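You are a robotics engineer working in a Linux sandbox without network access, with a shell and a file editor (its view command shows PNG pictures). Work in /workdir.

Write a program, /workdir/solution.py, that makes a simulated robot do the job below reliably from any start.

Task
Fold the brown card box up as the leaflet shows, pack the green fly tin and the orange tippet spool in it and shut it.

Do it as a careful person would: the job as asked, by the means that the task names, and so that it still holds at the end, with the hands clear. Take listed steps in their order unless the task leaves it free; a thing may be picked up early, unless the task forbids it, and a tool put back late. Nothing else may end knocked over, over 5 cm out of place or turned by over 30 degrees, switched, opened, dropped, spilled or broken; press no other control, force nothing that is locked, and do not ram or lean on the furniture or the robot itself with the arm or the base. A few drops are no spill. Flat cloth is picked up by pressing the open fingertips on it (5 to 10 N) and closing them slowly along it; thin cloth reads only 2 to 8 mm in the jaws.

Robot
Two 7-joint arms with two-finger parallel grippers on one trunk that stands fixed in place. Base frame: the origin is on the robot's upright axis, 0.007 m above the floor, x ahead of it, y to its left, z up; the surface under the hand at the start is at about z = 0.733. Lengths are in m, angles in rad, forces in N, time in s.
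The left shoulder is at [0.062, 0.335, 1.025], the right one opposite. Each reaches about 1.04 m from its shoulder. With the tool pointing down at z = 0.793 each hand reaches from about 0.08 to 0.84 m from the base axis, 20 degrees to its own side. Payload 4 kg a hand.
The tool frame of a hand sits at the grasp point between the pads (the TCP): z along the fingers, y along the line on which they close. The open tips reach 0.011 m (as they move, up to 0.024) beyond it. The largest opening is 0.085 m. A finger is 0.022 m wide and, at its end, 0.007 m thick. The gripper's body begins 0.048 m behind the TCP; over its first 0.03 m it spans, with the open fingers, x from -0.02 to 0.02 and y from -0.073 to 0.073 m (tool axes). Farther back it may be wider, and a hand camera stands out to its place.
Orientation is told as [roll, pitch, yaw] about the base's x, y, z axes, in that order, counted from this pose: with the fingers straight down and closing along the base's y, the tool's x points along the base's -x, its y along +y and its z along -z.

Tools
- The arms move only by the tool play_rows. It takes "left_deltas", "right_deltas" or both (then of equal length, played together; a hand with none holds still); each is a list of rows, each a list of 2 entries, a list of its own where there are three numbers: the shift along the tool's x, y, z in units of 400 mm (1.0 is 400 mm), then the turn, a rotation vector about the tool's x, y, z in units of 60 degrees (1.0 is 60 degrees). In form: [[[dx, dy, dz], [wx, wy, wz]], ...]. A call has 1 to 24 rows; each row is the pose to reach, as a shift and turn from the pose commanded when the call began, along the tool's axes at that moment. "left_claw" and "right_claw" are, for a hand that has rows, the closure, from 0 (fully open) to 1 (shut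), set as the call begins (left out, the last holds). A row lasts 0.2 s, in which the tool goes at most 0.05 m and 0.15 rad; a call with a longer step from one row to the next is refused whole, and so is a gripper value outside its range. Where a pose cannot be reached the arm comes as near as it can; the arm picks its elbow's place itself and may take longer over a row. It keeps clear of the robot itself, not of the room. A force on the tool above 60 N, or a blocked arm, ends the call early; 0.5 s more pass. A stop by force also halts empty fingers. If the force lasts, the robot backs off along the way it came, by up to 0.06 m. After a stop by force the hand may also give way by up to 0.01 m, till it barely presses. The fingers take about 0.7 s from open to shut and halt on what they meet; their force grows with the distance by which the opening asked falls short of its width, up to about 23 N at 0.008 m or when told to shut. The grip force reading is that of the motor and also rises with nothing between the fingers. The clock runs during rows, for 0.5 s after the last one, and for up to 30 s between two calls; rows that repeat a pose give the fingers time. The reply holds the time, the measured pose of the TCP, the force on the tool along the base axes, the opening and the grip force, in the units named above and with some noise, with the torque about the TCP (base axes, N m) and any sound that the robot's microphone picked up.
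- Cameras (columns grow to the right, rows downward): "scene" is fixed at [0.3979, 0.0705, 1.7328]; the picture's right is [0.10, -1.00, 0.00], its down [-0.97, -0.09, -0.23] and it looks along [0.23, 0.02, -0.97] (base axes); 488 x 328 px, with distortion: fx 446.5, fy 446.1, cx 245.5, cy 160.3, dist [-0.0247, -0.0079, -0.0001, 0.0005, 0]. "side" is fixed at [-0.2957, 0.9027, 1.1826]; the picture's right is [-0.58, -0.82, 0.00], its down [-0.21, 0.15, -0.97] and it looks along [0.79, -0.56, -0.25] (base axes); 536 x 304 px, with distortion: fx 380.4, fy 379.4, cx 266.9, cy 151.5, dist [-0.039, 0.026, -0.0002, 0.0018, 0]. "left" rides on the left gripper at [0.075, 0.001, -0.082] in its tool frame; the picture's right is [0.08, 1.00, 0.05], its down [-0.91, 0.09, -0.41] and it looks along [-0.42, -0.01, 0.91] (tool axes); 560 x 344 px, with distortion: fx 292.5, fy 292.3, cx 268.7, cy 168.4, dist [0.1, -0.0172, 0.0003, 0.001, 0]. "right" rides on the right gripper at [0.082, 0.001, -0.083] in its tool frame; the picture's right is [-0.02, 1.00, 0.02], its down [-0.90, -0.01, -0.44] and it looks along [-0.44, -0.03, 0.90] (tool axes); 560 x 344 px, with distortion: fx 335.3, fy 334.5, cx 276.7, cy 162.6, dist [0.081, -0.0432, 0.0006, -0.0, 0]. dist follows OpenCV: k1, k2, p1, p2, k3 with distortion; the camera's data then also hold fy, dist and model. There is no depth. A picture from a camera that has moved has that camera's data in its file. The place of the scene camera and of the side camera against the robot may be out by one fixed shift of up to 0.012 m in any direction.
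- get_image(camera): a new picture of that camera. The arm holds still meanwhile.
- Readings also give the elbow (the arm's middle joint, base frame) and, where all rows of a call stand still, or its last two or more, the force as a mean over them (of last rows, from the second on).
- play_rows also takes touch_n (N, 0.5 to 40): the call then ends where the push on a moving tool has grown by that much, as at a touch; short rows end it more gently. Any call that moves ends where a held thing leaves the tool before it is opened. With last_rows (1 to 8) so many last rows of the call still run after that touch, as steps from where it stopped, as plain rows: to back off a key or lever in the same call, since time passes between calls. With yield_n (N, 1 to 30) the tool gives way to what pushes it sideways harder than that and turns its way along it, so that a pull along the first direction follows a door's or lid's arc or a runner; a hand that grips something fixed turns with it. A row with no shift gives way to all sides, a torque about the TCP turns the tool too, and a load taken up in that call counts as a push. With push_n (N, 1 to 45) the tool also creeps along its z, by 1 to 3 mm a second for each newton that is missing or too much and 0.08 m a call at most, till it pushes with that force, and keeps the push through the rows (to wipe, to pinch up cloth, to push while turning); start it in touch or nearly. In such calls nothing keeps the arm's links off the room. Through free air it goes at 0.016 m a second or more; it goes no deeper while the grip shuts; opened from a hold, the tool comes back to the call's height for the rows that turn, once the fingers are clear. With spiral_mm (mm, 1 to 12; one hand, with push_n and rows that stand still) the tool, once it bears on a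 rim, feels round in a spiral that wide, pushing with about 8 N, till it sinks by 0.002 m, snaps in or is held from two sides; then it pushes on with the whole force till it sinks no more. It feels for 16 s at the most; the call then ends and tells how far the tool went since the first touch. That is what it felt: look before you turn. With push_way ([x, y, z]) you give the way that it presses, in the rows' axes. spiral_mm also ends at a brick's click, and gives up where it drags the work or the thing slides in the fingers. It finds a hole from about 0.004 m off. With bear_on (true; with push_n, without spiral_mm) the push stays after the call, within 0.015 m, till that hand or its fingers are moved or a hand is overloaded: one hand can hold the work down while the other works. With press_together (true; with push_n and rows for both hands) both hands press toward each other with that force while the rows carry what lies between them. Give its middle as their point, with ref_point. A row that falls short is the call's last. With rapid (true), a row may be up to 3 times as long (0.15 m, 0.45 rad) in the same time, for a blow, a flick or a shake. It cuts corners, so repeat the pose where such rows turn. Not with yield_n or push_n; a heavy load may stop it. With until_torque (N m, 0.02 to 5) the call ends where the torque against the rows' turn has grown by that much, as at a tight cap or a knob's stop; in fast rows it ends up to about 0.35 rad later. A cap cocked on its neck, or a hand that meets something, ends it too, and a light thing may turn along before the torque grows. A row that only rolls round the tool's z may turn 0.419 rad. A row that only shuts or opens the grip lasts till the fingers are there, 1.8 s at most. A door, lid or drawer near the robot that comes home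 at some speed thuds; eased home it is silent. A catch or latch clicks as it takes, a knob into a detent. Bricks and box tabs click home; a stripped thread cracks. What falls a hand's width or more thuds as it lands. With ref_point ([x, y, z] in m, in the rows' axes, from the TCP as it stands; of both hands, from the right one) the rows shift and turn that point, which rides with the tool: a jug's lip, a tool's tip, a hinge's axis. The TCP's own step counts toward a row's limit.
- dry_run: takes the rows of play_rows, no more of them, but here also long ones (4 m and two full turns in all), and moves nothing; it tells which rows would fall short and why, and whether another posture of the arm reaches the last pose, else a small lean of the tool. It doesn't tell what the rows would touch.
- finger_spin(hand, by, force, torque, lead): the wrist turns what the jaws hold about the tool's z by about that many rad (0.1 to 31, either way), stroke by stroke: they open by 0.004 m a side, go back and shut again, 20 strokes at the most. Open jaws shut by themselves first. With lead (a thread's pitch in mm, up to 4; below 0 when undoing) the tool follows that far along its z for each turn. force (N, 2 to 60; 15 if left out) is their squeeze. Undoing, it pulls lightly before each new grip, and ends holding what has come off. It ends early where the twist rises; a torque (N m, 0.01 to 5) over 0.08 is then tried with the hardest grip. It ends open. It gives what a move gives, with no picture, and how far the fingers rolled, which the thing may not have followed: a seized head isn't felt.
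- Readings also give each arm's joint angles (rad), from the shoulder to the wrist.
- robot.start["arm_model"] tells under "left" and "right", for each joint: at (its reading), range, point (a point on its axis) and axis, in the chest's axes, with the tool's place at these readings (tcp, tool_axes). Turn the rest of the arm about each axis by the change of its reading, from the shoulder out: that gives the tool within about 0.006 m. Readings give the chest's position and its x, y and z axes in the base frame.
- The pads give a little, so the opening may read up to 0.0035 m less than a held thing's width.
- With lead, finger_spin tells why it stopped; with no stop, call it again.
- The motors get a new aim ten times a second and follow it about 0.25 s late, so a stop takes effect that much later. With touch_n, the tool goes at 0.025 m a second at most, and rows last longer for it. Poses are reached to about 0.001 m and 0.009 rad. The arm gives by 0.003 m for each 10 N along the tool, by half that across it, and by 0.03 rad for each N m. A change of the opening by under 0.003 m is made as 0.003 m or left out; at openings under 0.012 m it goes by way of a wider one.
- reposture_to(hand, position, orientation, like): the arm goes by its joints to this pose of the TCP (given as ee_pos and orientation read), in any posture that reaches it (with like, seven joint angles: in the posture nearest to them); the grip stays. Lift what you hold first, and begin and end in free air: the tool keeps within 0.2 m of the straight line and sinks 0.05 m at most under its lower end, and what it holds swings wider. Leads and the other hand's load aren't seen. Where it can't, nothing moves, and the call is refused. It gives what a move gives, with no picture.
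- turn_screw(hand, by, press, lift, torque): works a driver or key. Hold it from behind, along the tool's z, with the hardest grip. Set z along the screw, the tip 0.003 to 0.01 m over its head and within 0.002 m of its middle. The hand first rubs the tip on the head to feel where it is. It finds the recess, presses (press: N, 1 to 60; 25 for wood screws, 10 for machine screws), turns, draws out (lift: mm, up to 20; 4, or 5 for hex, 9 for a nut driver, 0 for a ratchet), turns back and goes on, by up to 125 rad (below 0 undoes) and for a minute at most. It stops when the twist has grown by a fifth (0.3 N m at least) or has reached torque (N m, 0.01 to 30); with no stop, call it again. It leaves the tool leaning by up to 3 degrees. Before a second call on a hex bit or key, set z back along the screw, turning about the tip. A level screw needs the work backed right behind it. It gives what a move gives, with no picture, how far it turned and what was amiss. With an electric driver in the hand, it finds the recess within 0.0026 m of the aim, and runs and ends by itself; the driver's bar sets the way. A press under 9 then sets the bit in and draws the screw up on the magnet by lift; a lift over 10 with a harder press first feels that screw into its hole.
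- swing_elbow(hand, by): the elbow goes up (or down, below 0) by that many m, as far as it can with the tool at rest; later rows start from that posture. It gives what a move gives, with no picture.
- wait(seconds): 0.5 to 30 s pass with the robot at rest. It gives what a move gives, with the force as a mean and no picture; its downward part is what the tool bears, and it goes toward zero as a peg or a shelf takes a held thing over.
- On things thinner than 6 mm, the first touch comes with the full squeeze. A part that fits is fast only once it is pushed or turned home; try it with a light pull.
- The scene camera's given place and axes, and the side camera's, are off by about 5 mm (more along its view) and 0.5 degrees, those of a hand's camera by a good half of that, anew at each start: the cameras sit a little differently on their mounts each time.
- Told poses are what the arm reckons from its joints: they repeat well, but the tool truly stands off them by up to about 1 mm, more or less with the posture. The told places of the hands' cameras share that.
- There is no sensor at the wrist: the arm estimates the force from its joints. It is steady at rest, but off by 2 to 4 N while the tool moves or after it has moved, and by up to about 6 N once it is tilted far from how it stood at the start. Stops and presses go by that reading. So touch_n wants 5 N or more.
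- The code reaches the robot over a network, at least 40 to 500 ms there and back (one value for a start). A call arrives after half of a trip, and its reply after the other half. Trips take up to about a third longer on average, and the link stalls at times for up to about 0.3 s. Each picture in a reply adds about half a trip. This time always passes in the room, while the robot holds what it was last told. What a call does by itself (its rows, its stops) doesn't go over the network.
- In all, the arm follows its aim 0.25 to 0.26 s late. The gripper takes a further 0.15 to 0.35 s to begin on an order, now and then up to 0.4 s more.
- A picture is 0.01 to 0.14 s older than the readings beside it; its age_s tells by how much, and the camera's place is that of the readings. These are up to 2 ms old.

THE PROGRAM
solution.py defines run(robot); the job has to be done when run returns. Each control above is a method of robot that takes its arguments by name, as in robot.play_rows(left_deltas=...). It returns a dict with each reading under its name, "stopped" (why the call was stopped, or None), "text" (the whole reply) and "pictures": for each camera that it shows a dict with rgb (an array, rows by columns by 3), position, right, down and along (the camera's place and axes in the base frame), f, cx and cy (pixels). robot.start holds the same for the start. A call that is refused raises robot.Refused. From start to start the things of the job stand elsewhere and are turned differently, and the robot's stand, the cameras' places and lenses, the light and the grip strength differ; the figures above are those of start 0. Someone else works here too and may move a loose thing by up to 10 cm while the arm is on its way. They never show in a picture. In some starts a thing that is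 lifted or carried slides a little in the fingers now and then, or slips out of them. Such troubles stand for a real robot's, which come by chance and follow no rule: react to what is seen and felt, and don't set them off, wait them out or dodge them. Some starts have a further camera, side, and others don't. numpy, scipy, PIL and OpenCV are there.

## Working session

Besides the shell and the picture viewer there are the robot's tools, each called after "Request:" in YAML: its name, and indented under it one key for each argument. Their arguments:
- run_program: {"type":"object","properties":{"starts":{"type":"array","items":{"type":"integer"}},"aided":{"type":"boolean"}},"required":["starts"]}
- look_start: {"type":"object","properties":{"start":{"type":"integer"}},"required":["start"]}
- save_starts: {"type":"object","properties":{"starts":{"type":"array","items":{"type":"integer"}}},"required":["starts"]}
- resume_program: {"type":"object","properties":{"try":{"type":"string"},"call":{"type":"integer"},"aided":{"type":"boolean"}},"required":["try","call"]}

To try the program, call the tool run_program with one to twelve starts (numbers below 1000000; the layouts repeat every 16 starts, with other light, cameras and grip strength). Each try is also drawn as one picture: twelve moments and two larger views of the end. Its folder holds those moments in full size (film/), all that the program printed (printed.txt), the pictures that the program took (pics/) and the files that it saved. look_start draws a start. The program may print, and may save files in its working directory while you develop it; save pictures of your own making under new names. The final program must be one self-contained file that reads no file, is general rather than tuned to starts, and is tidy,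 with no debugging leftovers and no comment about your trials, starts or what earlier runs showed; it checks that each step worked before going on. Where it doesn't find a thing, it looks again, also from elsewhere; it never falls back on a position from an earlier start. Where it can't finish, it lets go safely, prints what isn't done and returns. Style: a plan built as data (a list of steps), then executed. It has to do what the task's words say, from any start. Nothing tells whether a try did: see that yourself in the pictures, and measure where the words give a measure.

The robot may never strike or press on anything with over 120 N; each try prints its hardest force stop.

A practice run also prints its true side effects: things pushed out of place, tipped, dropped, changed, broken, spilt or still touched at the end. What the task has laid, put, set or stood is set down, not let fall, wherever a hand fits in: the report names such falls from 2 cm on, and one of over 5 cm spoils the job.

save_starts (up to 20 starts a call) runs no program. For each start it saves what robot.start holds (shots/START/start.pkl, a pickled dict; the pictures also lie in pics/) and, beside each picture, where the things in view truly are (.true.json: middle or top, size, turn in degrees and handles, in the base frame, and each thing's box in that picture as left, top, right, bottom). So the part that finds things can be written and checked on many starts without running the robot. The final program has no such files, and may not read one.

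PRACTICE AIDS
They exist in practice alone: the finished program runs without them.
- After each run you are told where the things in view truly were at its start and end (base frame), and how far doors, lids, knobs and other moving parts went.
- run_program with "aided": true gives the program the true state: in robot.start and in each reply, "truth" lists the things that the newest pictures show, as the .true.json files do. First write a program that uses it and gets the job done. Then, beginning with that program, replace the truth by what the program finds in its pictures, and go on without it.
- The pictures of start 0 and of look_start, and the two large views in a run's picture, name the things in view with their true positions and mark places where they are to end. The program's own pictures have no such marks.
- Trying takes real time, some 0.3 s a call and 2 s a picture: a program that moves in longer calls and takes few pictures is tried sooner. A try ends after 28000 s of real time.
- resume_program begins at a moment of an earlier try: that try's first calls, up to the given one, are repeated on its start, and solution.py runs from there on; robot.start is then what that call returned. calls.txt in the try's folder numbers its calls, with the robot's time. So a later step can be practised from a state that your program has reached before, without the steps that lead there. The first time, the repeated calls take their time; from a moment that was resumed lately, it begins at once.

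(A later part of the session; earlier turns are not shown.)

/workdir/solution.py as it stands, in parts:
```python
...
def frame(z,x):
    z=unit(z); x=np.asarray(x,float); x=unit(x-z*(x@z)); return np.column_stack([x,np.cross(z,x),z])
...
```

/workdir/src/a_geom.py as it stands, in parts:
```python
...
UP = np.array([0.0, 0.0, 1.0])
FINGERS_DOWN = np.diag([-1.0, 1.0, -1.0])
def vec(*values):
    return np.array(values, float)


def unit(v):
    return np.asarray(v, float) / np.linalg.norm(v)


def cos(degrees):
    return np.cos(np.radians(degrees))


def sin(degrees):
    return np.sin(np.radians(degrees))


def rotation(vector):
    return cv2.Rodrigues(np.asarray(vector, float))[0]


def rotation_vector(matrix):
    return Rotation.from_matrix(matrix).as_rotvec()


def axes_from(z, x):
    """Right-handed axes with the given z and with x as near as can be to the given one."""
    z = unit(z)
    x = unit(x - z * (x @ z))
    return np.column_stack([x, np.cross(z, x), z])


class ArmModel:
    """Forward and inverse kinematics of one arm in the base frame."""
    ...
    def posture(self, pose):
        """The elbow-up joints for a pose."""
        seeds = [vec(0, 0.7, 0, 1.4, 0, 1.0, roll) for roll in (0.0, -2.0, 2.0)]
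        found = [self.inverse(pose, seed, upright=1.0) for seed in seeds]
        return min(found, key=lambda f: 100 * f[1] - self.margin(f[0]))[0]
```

```bash
cd /workdir; cat > src/b_arms.py <<'E'


class GiveUp(Exception):
    """The job cannot go on."""


def tip_reach(opening):
    """How far the fingertips reach beyond the TCP at this opening (mm)."""
    return np.sqrt(57.5 ** 2 - (opening / 2 - 5.7) ** 2) - 33.0


def between(a, b, step, turn=0.14):
    """Evenly spaced poses from a (left out) to b."""
    swing = rotation_vector(a[1].T @ b[1])
    count = int(np.ceil(max(1, np.linalg.norm(b[0] - a[0]) / step, np.linalg.norm(swing) / turn)))
    return [(a[0] + (b[0] - a[0]) * k / count, a[1] @ rotation(swing * k / count))
            for k in range(1, count + 1)]


class Arms:
    """Moves the hands through absolute poses of the base frame and keeps the latest readings."""

    def __init__(self, robot):
        self.robot = robot
        self.reading = robot.start
        self.model = {hand: ArmModel(robot.start, hand) for hand in ("left", "right")}
        self.aim = {hand: self.pose(hand) for hand in self.model}
        self.opening = {hand: self.width(hand) for hand in self.model}
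        self.sounds = []

    def pose(self, hand):
        turn = Rotation.from_euler("xyz", self.reading[hand + "_orientation"]).as_matrix()
        return np.array(self.reading[hand + "_ee_pos"]), turn @ FINGERS_DOWN

    def joints(self, hand):
        return np.array(self.reading[hand + "_joint angles"])

    def width(self, hand):
        return 1000 * self.reading[hand + "_gripper_width"]

    def force(self, hand):
        return np.array(self.reading.get(hand + "_mean force", self.reading[hand + "_contact_force"]))

    def take(self, reply):
        self.reading = reply
        self.sounds += [line for line in reply["text"].split("\n") if "click" in line]
        dev_reply(self, reply)

    def play(self, rows, openings=None, **options):
        """Plays the rows of one or both hands; tells whether they all ran as asked."""
        count = max(map(len, rows.values()))
        rows = {hand: poses + poses[-1:] * (count - len(poses)) for hand, poses in rows.items()}
        for first in range(0, count, 24):
            call = dict(options)
            for hand, poses in rows.items():
                origin, axes = self.aim[hand]
                call[hand + "_deltas"] = [
                    [(axes.T @ (position - origin) / 0.4).tolist(),
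                     (rotation_vector(axes.T @ tool) / (np.pi / 3)).tolist()]
                    for position, tool in poses[first:first + 24]]
                if first == 0 and hand in (openings or {}):
                    call[hand + "_claw"] = float(np.clip(1 - openings[hand] / 85, 0, 1))
                    self.opening[hand] = openings[hand]
            self.take(self.robot.play_rows(**call))
            short = [hand for hand in rows if hand + " hand out of reach" in self.reading["text"]]
            for hand, poses in rows.items():
                lost = self.reading["stopped"] or short
                self.aim[hand] = self.pose(hand) if lost else poses[first:first + 24][-1]
            if self.reading["stopped"] or short:
                return False
        return True

    def rows(self, hand, poses, speed):
        """Rows through the poses at this speed (mm/s)."""
        rows = [self.aim[hand]]
        for pose in poses:
            rows += between(rows[-1], pose, min(0.048, speed * 0.0002))
        return rows[1:]

    def grip(self, hand, opening):
        self.play({hand: [self.aim[hand]]}, {hand: opening})

    def wait(self, seconds):
        self.take(self.robot.wait(seconds=seconds))

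    def reposture(self, hand, pose):
        """Goes to the pose by the joints, into the elbow-up posture."""
        orientation = Rotation.from_matrix(pose[1] @ FINGERS_DOWN).as_euler("xyz")
        self.take(self.robot.reposture_to(hand=hand, position=pose[0].tolist(), orientation=orientation.tolist(),
                                          like=self.model[hand].posture(pose).tolist()))
        self.aim[hand] = self.pose(hand) if self.reading["stopped"] else pose
E
cat > src/dev.py <<'E'


import pickle, time
SHORT={'right side':'RS','left side':'LS','right front ear':'RFE','left front ear':'LFE','right back ear':'RBE','left back ear':'LBE','front wall':'FW','wall top':'WT','inner wall':'IW','back wall':'BW','lid':'LID','lid flap':'FL','right lid wing':'RW','left lid wing':'LW'}
class DEV: f=open('log.txt','w'); job=None; n=0; prev={}; every=False; t0=time.time()
def things(r):
    T=r.get('truth') or []
    return {t['name']:t for t in (T.get('things',[]) if isinstance(T,dict) else T)}
def true_angles(r): return {SHORT[k[15:]]:t['now'] for k,t in things(r).items() if 'now' in t and k[15:] in SHORT}
def say(*a): print(*a,file=DEV.f,flush=True)
def fmt(v,n=0): return '['+' '.join(f'{x:.{n}f}' for x in v)+']'
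def log(tag):
    j=DEV.job;r=j.arms.reading;A=true_angles(r);T=things(r)
    ch=' '.join(f'{k}={v:.0f}' for k,v in sorted(A.items()) if abs(v-DEV.prev.get(k,0))>0.7)
    for k,v in A.items():
        if abs(v-DEV.prev.get(k,0))>0.7: DEV.prev[k]=v
    s=''
    if getattr(j,'frame',None) is not None:
        for role in 'FB':
            h=j.hand[role]; s+=f' {role}{fmt(j.tip(role),1)}f{fmt(j.frame.axes.T@j.arms.force(h))}'+(f'w{j.arms.width(h):.0f}' if j.arms.width(h)>1 else '')
        b=T.get('brown card box')
        if b: s+=f" box{fmt(j.frame.local(np.array(b['centre'])))}{b['yaw']:.0f}"+(f" tilt{b['tilt']}" if b['tilt'] else '')
    say(f"#{DEV.n} {r.get('clock',0):.0f}s {tag}:{s} {ch}",(r['stopped'] or '')[:70],*[l[:150] for l in r['text'].split('\n') if not l.startswith(('left_','right_','chest','clock','stopped')) and 'joints allow' not in l])
def dev_reply(arms,r):
    DEV.n+=1
    odd=[l for l in r['text'].split('\n') if not l.startswith(('left_','right_','chest','clock')) and 'joints allow' not in l]
    if DEV.job and (DEV.every or odd): log('.')
PIV={'BW':(0,64),'FW':(0,-64),'RS':(91.5,0),'LS':(-91.5,0)}
def true_frame(r,z=None):
    T=things(r);b=T['brown card box'];A=true_angles(r)
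    P=[((0,0),b['centre'])]
    for k,t in T.items():
        s=SHORT.get(k[15:])
        if s in PIV: P.append((PIV[s],t['pivot']))
        if s=='FL' and abs(A.get('BW',9))<3 and abs(A.get('LID',9))<3: P.append(((0,237),t['pivot']))
        if s=='LID' and 'BW' in A: P.append(((0,64+55.2*cos(A['BW'])),t['pivot']))
    a=np.array([p[0] for p in P]).view()/1e3;c=np.array([p[1][:2] for p in P])
    a=a[:,0]+1j*a[:,1];c=c[:,0]+1j*c[:,1]
    yaw=np.angle(((c-c.mean())*(a-a.mean()).conj()).sum()+0.003*np.exp(1j*np.radians(b['yaw'])))
    o=(c-a*np.exp(1j*yaw)).mean()
    return Frame(vec(o.real,o.imag,b['centre'][2]-0.0015 if z is None else z),yaw+np.pi/2)
E
cat > src/c_frame.py <<'E'


class Frame:
    """The box's frame in mm: origin under the floor's middle, y to the lid, x to the robot's side."""

    def __init__(self, origin, heading):
        self.origin, self.heading = np.array(origin, float), heading
        y = vec(np.cos(heading), np.sin(heading), 0)
        x = np.cross(y, UP)
        self.axes = np.column_stack([x if x[0] < 0 else -x, y, UP])

    def place(self, points):
        return self.origin + np.asarray(points, float) @ self.axes.T / 1000

    def local(self, points):
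        return (points - self.origin) @ self.axes * 1000
E
cat > src/m_mech.py <<'E'


OWN_END = {"F": -1, "B": 1}


def leaning(role, lean, sideways=0.0):
    """A hand that closes across the box, its body and camera toward its own end."""
    end = OWN_END[role]
    return axes_from(vec(-np.tan(np.radians(sideways)), -end * np.tan(np.radians(lean)), -1), vec(0, end, 0))


def lengthwise(role, lean, sideways=0.0):
    """A hand that closes along the box, leaning toward its own end, its camera away from the robot."""
    return axes_from(leaning(role, lean, sideways)[:, 2], vec(-1, 0, 0))


def corner(attitude, way, opening=0.0):
    """From the middle of the fingertips to their outermost corner or edge along `way`."""
    x, y = attitude[:, 0], attitude[:, 1]
    return 11 * x * np.sign(round(x @ way, 3)) + (opening / 2 + 7.5) * y * np.sign(round(y @ way, 3))


class Job:
    def __init__(self, robot):
        self.robot = robot
        self.arms = Arms(robot)
        DEV.job = self
        self.frame = true_frame(robot.start)
        self.hand = {"F": "left", "B": "right"} if self.frame.axes[1, 1] < 0 else {"F": "right", "B": "left"}

    def sense(self):
        self.frame = true_frame(self.arms.reading, self.frame.origin[2])

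    def pose(self, role, tip, attitude, opening=None):
        opening = self.arms.opening[self.hand[role]] if opening is None else opening
        tool = axes_from(self.frame.axes @ attitude[:, 2], self.frame.axes @ attitude[:, 0])
        return self.frame.place(tip) - tool[:, 2] * tip_reach(opening) / 1000, tool

    def stance(self, role, pose):
        reach = tip_reach(self.arms.opening[self.hand[role]]) / 1000
        tool = self.frame.axes.T @ pose[1]
        return self.frame.local(pose[0] + pose[1][:, 2] * reach), axes_from(tool[:, 2], tool[:, 0])

    def tip(self, role):
        return self.stance(role, self.arms.pose(self.hand[role]))[0]

    def aimed(self, role):
        return self.stance(role, self.arms.aim[self.hand[role]])

    def rows(self, role, legs):
        """Rows along legs of (fingertip place, attitude, speed)."""
        rows = [self.arms.aim[self.hand[role]]]
        for tip, attitude, speed in legs:
            rows += between(rows[-1], self.pose(role, tip, attitude), min(0.048, speed * 0.0002))
        return rows[1:]

    def go(self, role, legs, opening=None, **options):
        hand = self.hand[role]
        if opening is not None:
            self.arms.opening[hand] = opening
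        return self.arms.play({hand: self.rows(role, legs)}, None if opening is None else {hand: opening}, **options)

    def over(self, role, tip, attitude, height=95):
        """Legs up, across and down to a place."""
        here, now = self.aimed(role)
        up = [(vec(*here[:2], height), now, 200)] if here[2] < height - 5 else []
        return up + [(vec(*tip[:2], max(height, tip[2])), attitude, 240), (tip, attitude, 160)]

    def hold(self, role, spot, lean=25, sideways=0, height=95):
        attitude = leaning(role, lean, sideways)
        tip = vec(*spot, 3) - corner(attitude, -UP)
        self.go(role, self.over(role, tip + 8 * UP, attitude, height) + [(tip - 11 * UP, attitude, 25)])
        log('hold')

    def hook(self, role, hinge, out, length, attitude, upto=55, bite=13.0):
        """Lifts a flat panel by pressing a fingertip on its edge and carrying it round the crease."""
        edge = corner(attitude, -UP - 0.05 * out)
        start = hinge + out * (length + 7) - edge
        self.go(role, self.over(role, start + 8 * UP, attitude) + [(start - 3 * UP, attitude, 20)])
        floor = self.tip(role)[2] - start[2] - 0.7
        log('floor %.1f' % floor)
        legs = [(hinge + out * (length - bite) - edge + floor * UP, attitude, 25)]
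        for angle in range(5, upto + 1, 5):
            press = np.interp(angle, [0, 25, 55], [bite, bite, 0.6 * bite])
            legs.append((hinge + out * (length - press) * cos(angle) - edge
                         + UP * (floor + (length - 0.3 * press) * sin(angle)), attitude, 40))
        self.go(role, legs[:1]); log('bite')
        self.go(role, legs[1:5]); log('hook20')
        self.go(role, legs[5:])
        log('hooked')

    def bend(self, role, hinge, out, length, attitude, angle, dwell=6):
        """Gets under a raised panel, pushes it past upright and holds it while the crease sets."""
        edge = corner(attitude, -UP - 0.05 * out)
        here = self.aimed(role)[0]
        start = hinge + out * (length + 14) - edge
        legs = [(vec(*start[:2], here[2] + 3), attitude, 120), (start + 3 * UP, attitude, 120)]
        for a in range(20, 90, 10):
            legs.append((hinge + out * (length * cos(a) + 1) + UP * (length * sin(a) - 14) - edge, attitude, 70))
        radius = length - 14
        for a in np.linspace(90, angle, int((angle - 90) / 12) + 2):
            legs.append((hinge + out * (radius * cos(a) + 1.5 * sin(a)) + UP * (1.5 + radius * sin(a) - 1.5 * cos(a)) - edge, attitude, 70))
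        self.go(role, legs[:2]); log('under')
        self.go(role, legs[2:6]); log('50')
        self.go(role, legs[6:]); log('bent')
        self.arms.wait(dwell)
        self.go(role, [(tip, att, 150) for tip, att, _ in legs[:8:-2]] + [(hinge + out * 22 + UP * (length + 12) - edge, attitude, 150)])
        log('released')

    def panel(self, role, hinge, out, length, attitude, angle):
        self.sense()
        self.hook(role, vec(*hinge, 0), vec(*out, 0), length, attitude)
        self.sense()
        self.bend(role, vec(*hinge, 0), vec(*out, 0), length, attitude, angle)

    def ear(self, role, side, wall, angle=150, dwell=4):
        self.sense()
        end = OWN_END[role]
        attitude = leaning(role, 15)
        foot = vec(side * 91.5, end * 60.6, 1.5)
        rise, inward = vec(side * cos(wall), 0, sin(wall)), vec(-side * sin(wall), 0, cos(wall))
        legs = []
        for a in np.linspace(0, angle, 14):
            along = vec(0, end, 0) * cos(a) + inward * sin(a)
            push = inward * cos(a) - vec(0, end, 0) * sin(a)
            z = np.interp(a, [40, 100], [38, 24])
            spot = foot + along * 40
            spot = spot + rise * (z - spot[2]) / rise[2]
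            legs.append((spot - unit(push * [1, 1, 0]) * 14, attitude, 70))
        self.go(role, self.over(role, legs[0][0] + vec(side * 14, 0, 0), attitude, 85) + legs[:5]); log('e46')
        self.go(role, legs[5:9]); log('e92')
        self.go(role, legs[9:]); log('ear bent')
        self.arms.wait(dwell)
        self.go(role, [(legs[k][0], attitude, 150) for k in (11, 9, 7)] + [(vec(*legs[6][0][:2], 85), attitude, 200)])
        log('ear released')
E
cat > e1.py <<'E'
def run(robot):
    j=Job(robot)
    for r in 'FB':
        j.arms.opening[j.hand[r]]=0
        j.arms.reposture(j.hand[r],j.pose(r,vec(0,50+OWN_END[r]*330,200),leaning(r,20)));log('rep')
    j.arms.play({h:[j.arms.aim[h]] for h in j.arms.aim},{h:0 for h in j.arms.aim})
    robot.get_image(camera='scene')
    j.hold('F',(0,-5))
    j.panel('B',(91.5,8),(1,0),55.3,leaning('B',18),132)
    j.panel('B',(-91.5,8),(-1,0),55.3,leaning('B',18),132)
    j.hold('F',(0,-45),height=20)
    j.ear('B',-1,77);j.ear('B',1,77)
E
cat > B <<'E'
#!/bin/bash
cd /workdir; cat src/a_geom.py src/b_arms.py src/c_frame.py src/dev.py src/m_mech.py e1.py > solution.py; python3 -m py_compile solution.py
E
chmod +x B; ./B
```

```text
(no output)
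```

Request:
run_program:
  starts: [10]
  aided: true

```text
start 10: the program ran to its end; ended at 102 s after 34 calls; force stops 0; side effects: swap box is still touched; picture: runs/013_start10/film.png
truly, at the start (base frame, m): brown card box middle [0.519, 0.074, 0.735], turned 176.0 degrees; green fly tin middle [0.593, 0.405, 0.741], turned -45.0 degrees; brown card box inside top [0.519, 0.072, 0.736], turned 176.0 degrees; orange tippet spool middle [0.659, -0.314, 0.741], turned -74.0 degrees; brown card box lid flap middle [0.5, -0.185, 0.735], turned to -0.0 degrees (shut 90.0, open 0.0); brown card box lid middle [0.506, -0.104, 0.735], turned to -0.0 degrees (shut 90.0, open 0.0); brown card box left lid wing middle [0.613, -0.114, 0.735], turned to 0.0 degrees (shut 90.0, open 0.0); brown card box back wall middle [0.512, -0.017, 0.735], turned to -0.0 degrees (shut 90.0, open 0.0); brown card box right lid wing middle [0.399, -0.099, 0.735], turned to 0.0 degrees (shut 90.0, open 0.0); brown card box inner wall middle [0.53, 0.227, 0.735], turned to -0.0 degrees (shut 90.0, open 0.0); brown card box left back ear middle [0.631, -0.024, 0.735], turned to 0.0 degrees (shut 90.0, open 0.0); brown card box wall top middle [0.528, 0.197, 0.735], turned to -0.0 degrees (shut 90.0, open 0.0); brown card box front wall middle [0.525, 0.166, 0.735], turned to -0.0 degrees (shut 90.0, open 0.0); brown card box right back ear middle [0.394, -0.007, 0.735], turned to 0.0 degrees (shut 90.0, open 0.0); brown card box right front ear middle [0.407, 0.173, 0.735], turned to -0.0 degrees (shut 90.0, open 0.0); brown card box left front ear middle [0.644, 0.156, 0.735], turned to -0.0 degrees (shut 90.0, open 0.0)
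truly, at the end (base frame, m): brown card box middle [0.533, 0.074, 0.735], turned 176.0 degrees; green fly tin middle [0.593, 0.405, 0.741], turned -45.0 degrees; brown card box inside top [0.533, 0.072, 0.736], turned 176.0 degrees; orange tippet spool middle [0.659, -0.314, 0.741], turned -74.0 degrees; brown card box front wall middle [0.539, 0.165, 0.735], turned to 0.1 degrees (shut 90.0, open 0.0); brown card box wall top middle [0.541, 0.196, 0.735], turned to -0.0 degrees (shut 90.0, open 0.0); brown card box inner wall middle [0.543, 0.226, 0.735], turned to -0.0 degrees (shut 90.0, open 0.0); brown card box left front ear middle [0.658, 0.156, 0.735], turned to 0.0 degrees (shut 90.0, open 0.0); brown card box right back ear middle [0.409, -0.008, 0.738], turned to 0.0 degrees (shut 90.0, open 0.0); brown card box left side middle [0.652, 0.066, 0.735], turned to 0.1 degrees (shut 90.0, open 0.0); brown card box back wall middle [0.527, -0.018, 0.735], turned to -0.0 degrees (shut 90.0, open 0.0); brown card box right front ear middle [0.42, 0.171, 0.738], turned to -0.0 degrees (shut 90.0, open 0.0); brown card box right lid wing middle [0.415, -0.1, 0.735], turned to 0.0 degrees (shut 90.0, open 0.0); brown card box right side middle [0.414, 0.081, 0.738], turned to 5.7 degrees (shut 90.0, open 0.0); brown card box lid middle [0.522, -0.104, 0.735], turned to 0.0 degrees (shut 90.0, open 0.0); brown card box left back ear middle [0.646, -0.024, 0.735], turned to 0.1 degrees (shut 90.0, open 0.0)
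truly, parts that move: brown card box lid flap turns from 90 (shut) to 0 (open) degrees: -0 at the start, -0 to -0 on the way, 0 at the end; brown card box lid turns from 90 (shut) to 0 (open) degrees: -0 at the start, -0 to -0 on the way, 0 at the end; brown card box left lid wing turns from 90 (shut) to 0 (open) degrees: 0 at the start, 0 to 0 on the way, 0 at the end; brown card box back wall turns from 90 (shut) to 0 (open) degrees: -0 at the start, -0 to -0 on the way, -0 at the end; brown card box right lid wing turns from 90 (shut) to 0 (open) degrees: 0 at the start, 0 to 0 on the way, 0 at the end; brown card box inner wall turns from 90 (shut) to 0 (open) degrees: -0 at the start, -0 to -0 on the way, -0 at the end; brown card box left back ear turns from 90 (shut) to 0 (open) degrees: 0 at the start, 0 to 0.1 on the way, 0.1 at the end; brown card box wall top turns from 90 (shut) to 0 (open) degrees: -0 at the start, -0 to -0 on the way, -0 at the end
```

```bash
cd /workdir; ./L
```

```text
#1 12s rep: F[0.2 -279.7 200.0]f[1 -2 -0]w85 B[-19.7 222.1 286.4]f[-0 -0 -0]w85 box[-0 0 1]176  
#2 24s rep: F[0.2 -279.7 200.1]f[0 -2 0]w85 B[0.2 379.9 199.4]f[-1 1 0]w85 box[-0 0 1]176  
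#4 29s hold: F[0.2 4.9 6.9]f[6 -4 22] B[0.6 379.8 199.8]f[-1 1 -1] box[-0 0 1]176  
#5 33s floor -1.9: F[0.9 5.0 6.9]f[6 -4 22] B[161.8 -2.4 2.2]f[-1 2 2] box[0 0 1]176  
#6 34s bite: F[-2.3 5.1 7.1]f[3 -3 19] B[148.5 -2.3 2.0]f[8 2 4] box[-4 -0 1]176  
#7 36s hook20: F[-3.2 5.4 6.9]f[1 -3 18] B[145.0 -1.6 16.5]f[5 0 -3] box[-5 1 1]176 RS=15 
#8 38s hooked: F[-3.1 5.4 6.9]f[1 -3 18] B[126.1 -2.4 45.0]f[0 2 -2] box[-5 1 1]176 RS=6 
#9 39s under: F[1.9 4.7 6.9]f[1 -3 18] B[168.3 -2.5 6.5]f[-1 0 0] box[0 0 1]176  
#10 41s 50: F[1.9 4.7 6.9]f[1 -3 18] B[135.1 -2.6 32.1]f[-2 2 -0] box[0 0 1]176  
#11 43s bent: F[1.9 4.7 6.9]f[1 -3 19] B[72.9 -1.9 36.3]f[-0 1 -1] box[0 0 1]176  
#13 51s released: F[1.9 4.8 6.9]f[1 -3 18] B[121.4 -2.2 70.7]f[-1 2 -2] box[0 0 1]176  
#14 53s .: F[-11.7 -3.1 7.7]f[-0 -0 2] B[-58.6 11.4 90.9]f[-3 3 1] box[-9 -2 1]176  stopped in row 7 (right hand): the arm was blocked; the commanded pose stops so far: 1
#14 53s floor 86.8: F[-11.7 -3.1 7.7]f[-0 -0 2] B[-58.6 11.4 90.9]f[-3 3 1] box[-9 -2 1]176  stopped in row 7 (right hand): the arm was blocked; the commanded pose stops so far: 1
#15 57s .: F[-11.7 -3.4 7.4]f[1 -2 2] B[-137.5 -3.4 86.8]f[-0 2 -1] box[-9 -2 1]176   stops so far: 1
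#15 57s bite: F[-11.7 -3.4 7.4]f[1 -2 2] B[-137.5 -3.4 86.8]f[-0 2 -1] box[-9 -2 1]176   stops so far: 1
#16 59s .: F[-11.6 -3.4 7.4]f[1 -2 2] B[-135.0 -4.4 104.7]f[-2 2 -1] box[-9 -2 1]176   stops so far: 1
#16 59s hook20: F[-11.6 -3.4 7.4]f[1 -2 2] B[-135.0 -4.4 104.7]f[-2 2 -1] box[-9 -2 1]176   stops so far: 1
#17 61s .: F[-11.7 -3.4 7.4]f[1 -2 2] B[-123.7 -4.5 130.8]f[-1 2 -1] box[-9 -2 1]176   stops so far: 1
#17 61s hooked: F[-11.7 -3.4 7.4]f[1 -2 2] B[-123.7 -4.5 130.8]f[-1 2 -1] box[-9 -2 1]176   stops so far: 1
#18 63s .: F[-3.2 -1.8 7.4]f[1 -2 2] B[-163.9 -3.9 2.9]f[-1 2 -0] box[-0 -0 1]176   stops so far: 1
#18 63s under: F[-3.2 -1.8 7.4]f[1 -2 2] B[-163.9 -3.9 2.9]f[-1 2 -0] box[-0 -0 1]176   stops so far: 1
#19 65s .: F[-3.2 -1.8 7.4]f[1 -2 2] B[-131.3 -3.4 28.2]f[-1 1 -0] box[-0 -0 1]176   stops so far: 1
#19 65s 50: F[-3.2 -1.8 7.4]f[1 -2 2] B[-131.3 -3.4 28.2]f[-1 1 -0] box[-0 -0 1]176   stops so far: 1
#20 67s .: F[-3.2 -1.8 7.4]f[1 -2 2] B[-67.8 -3.2 34.9]f[-2 2 -0] box[-0 -0 1]176   stops so far: 1
#20 67s bent: F[-3.2 -1.8 7.4]f[1 -2 2] B[-67.8 -3.2 34.9]f[-2 2 -0] box[-0 -0 1]176   stops so far: 1
#21 74s .: F[-3.2 -1.8 7.4]f[1 -2 2] B[-68.1 -2.9 34.7]f[-2 2 -0] box[-0 -0 1]176   stops so far: 1
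#22 75s .: F[-3.1 -1.8 7.4]f[1 -2 2] B[-117.4 -3.0 67.1]f[-1 2 -2] box[-0 -0 1]176   stops so far: 1
#22 75s released: F[-3.1 -1.8 7.4]f[1 -2 2] B[-117.4 -3.0 67.1]f[-1 2 -2] box[-0 -0 1]176   stops so far: 1
#23 77s .: F[-17.5 -43.1 7.5]f[1 -2 1] B[-117.4 -3.3 67.7]f[-1 1 -2] box[-0 -0 1]176   stops so far: 1
#23 77s hold: F[-17.5 -43.1 7.5]f[1 -2 1] B[-117.4 -3.3 67.7]f[-1 1 -2] box[-0 -0 1]176   stops so far: 1
#24 80s .: F[-17.2 -42.7 7.4]f[1 -1 -0] B[-75.0 97.7 34.8]f[-1 2 -0] box[-0 -0 1]176   stops so far: 1
#24 80s e46: F[-17.2 -42.7 7.4]f[1 -1 -0] B[-75.0 97.7 34.8]f[-1 2 -0] box[-0 -0 1]176   stops so far: 1
#25 82s .: F[-17.2 -42.7 7.5]f[1 -1 -0] B[-51.7 72.2 24.1]f[-1 1 -0] box[-0 -0 1]176   stops so far: 1
#25 82s e92: F[-17.2 -42.7 7.5]f[1 -1 -0] B[-51.7 72.2 24.1]f[-1 1 -0] box[-0 -0 1]176   stops so far: 1
#26 83s .: F[-17.2 -42.7 7.5]f[1 -2 -0] B[-59.3 32.4 21.9]f[-1 1 -2] box[-0 -0 1]176   stops so far: 1
#26 83s ear bent: F[-17.2 -42.7 7.5]f[1 -2 -0] B[-59.3 32.4 21.9]f[-1 1 -2] box[-0 -0 1]176   stops so far: 1
#27 88s .: F[-17.2 -42.7 7.4]f[1 -2 -0] B[-59.3 32.5 22.2]f[-1 1 -1] box[-0 -0 1]176   stops so far: 1
#28 89s .: F[-17.2 -42.7 7.4]f[1 -2 -0] B[-61.5 87.2 83.4]f[-1 2 -0] box[-0 -0 1]176   stops so far: 1
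#28 89s ear released: F[-17.2 -42.7 7.4]f[1 -2 -0] B[-61.5 87.2 83.4]f[-1 2 -0] box[-0 -0 1]176   stops so far: 1
#29 92s .: F[-17.2 -42.7 7.5]f[0 -2 1] B[83.5 98.6 35.9]f[-1 2 -1] box[-0 -0 1]176   stops so far: 1
#29 92s e46: F[-17.2 -42.7 7.5]f[0 -2 1] B[83.5 98.6 35.9]f[-1 2 -1] box[-0 -0 1]176   stops so far: 1
#30 94s .: F[-17.2 -42.7 7.5]f[-0 -2 0] B[60.0 72.4 25.0]f[-1 2 0] box[-0 -0 1]176   stops so far: 1
#30 94s e92: F[-17.2 -42.7 7.5]f[-0 -2 0] B[60.0 72.4 25.0]f[-1 2 0] box[-0 -0 1]176   stops so far: 1
#31 96s .: F[-17.2 -42.7 7.4]f[-0 -2 0] B[69.0 32.5 23.2]f[-1 2 0] box[-0 -0 1]176   stops so far: 1
#31 96s ear bent: F[-17.2 -42.7 7.4]f[-0 -2 0] B[69.0 32.5 23.2]f[-1 2 0] box[-0 -0 1]176   stops so far: 1
#32 100s .: F[-17.2 -42.7 7.4]f[-0 -2 1] B[68.9 32.6 23.4]f[-1 2 0] box[-0 -0 1]176   stops so far: 1
#33 102s .: F[-17.2 -42.6 7.4]f[1 -3 0] B[68.6 86.7 85.1]f[-0 1 -0] box[-0 -0 1]176   stops so far: 1
#33 102s ear released: F[-17.2 -42.6 7.4]f[1 -3 0] B[68.6 86.7 85.1]f[-0 1 -0] box[-0 -0 1]176   stops so far: 1
```

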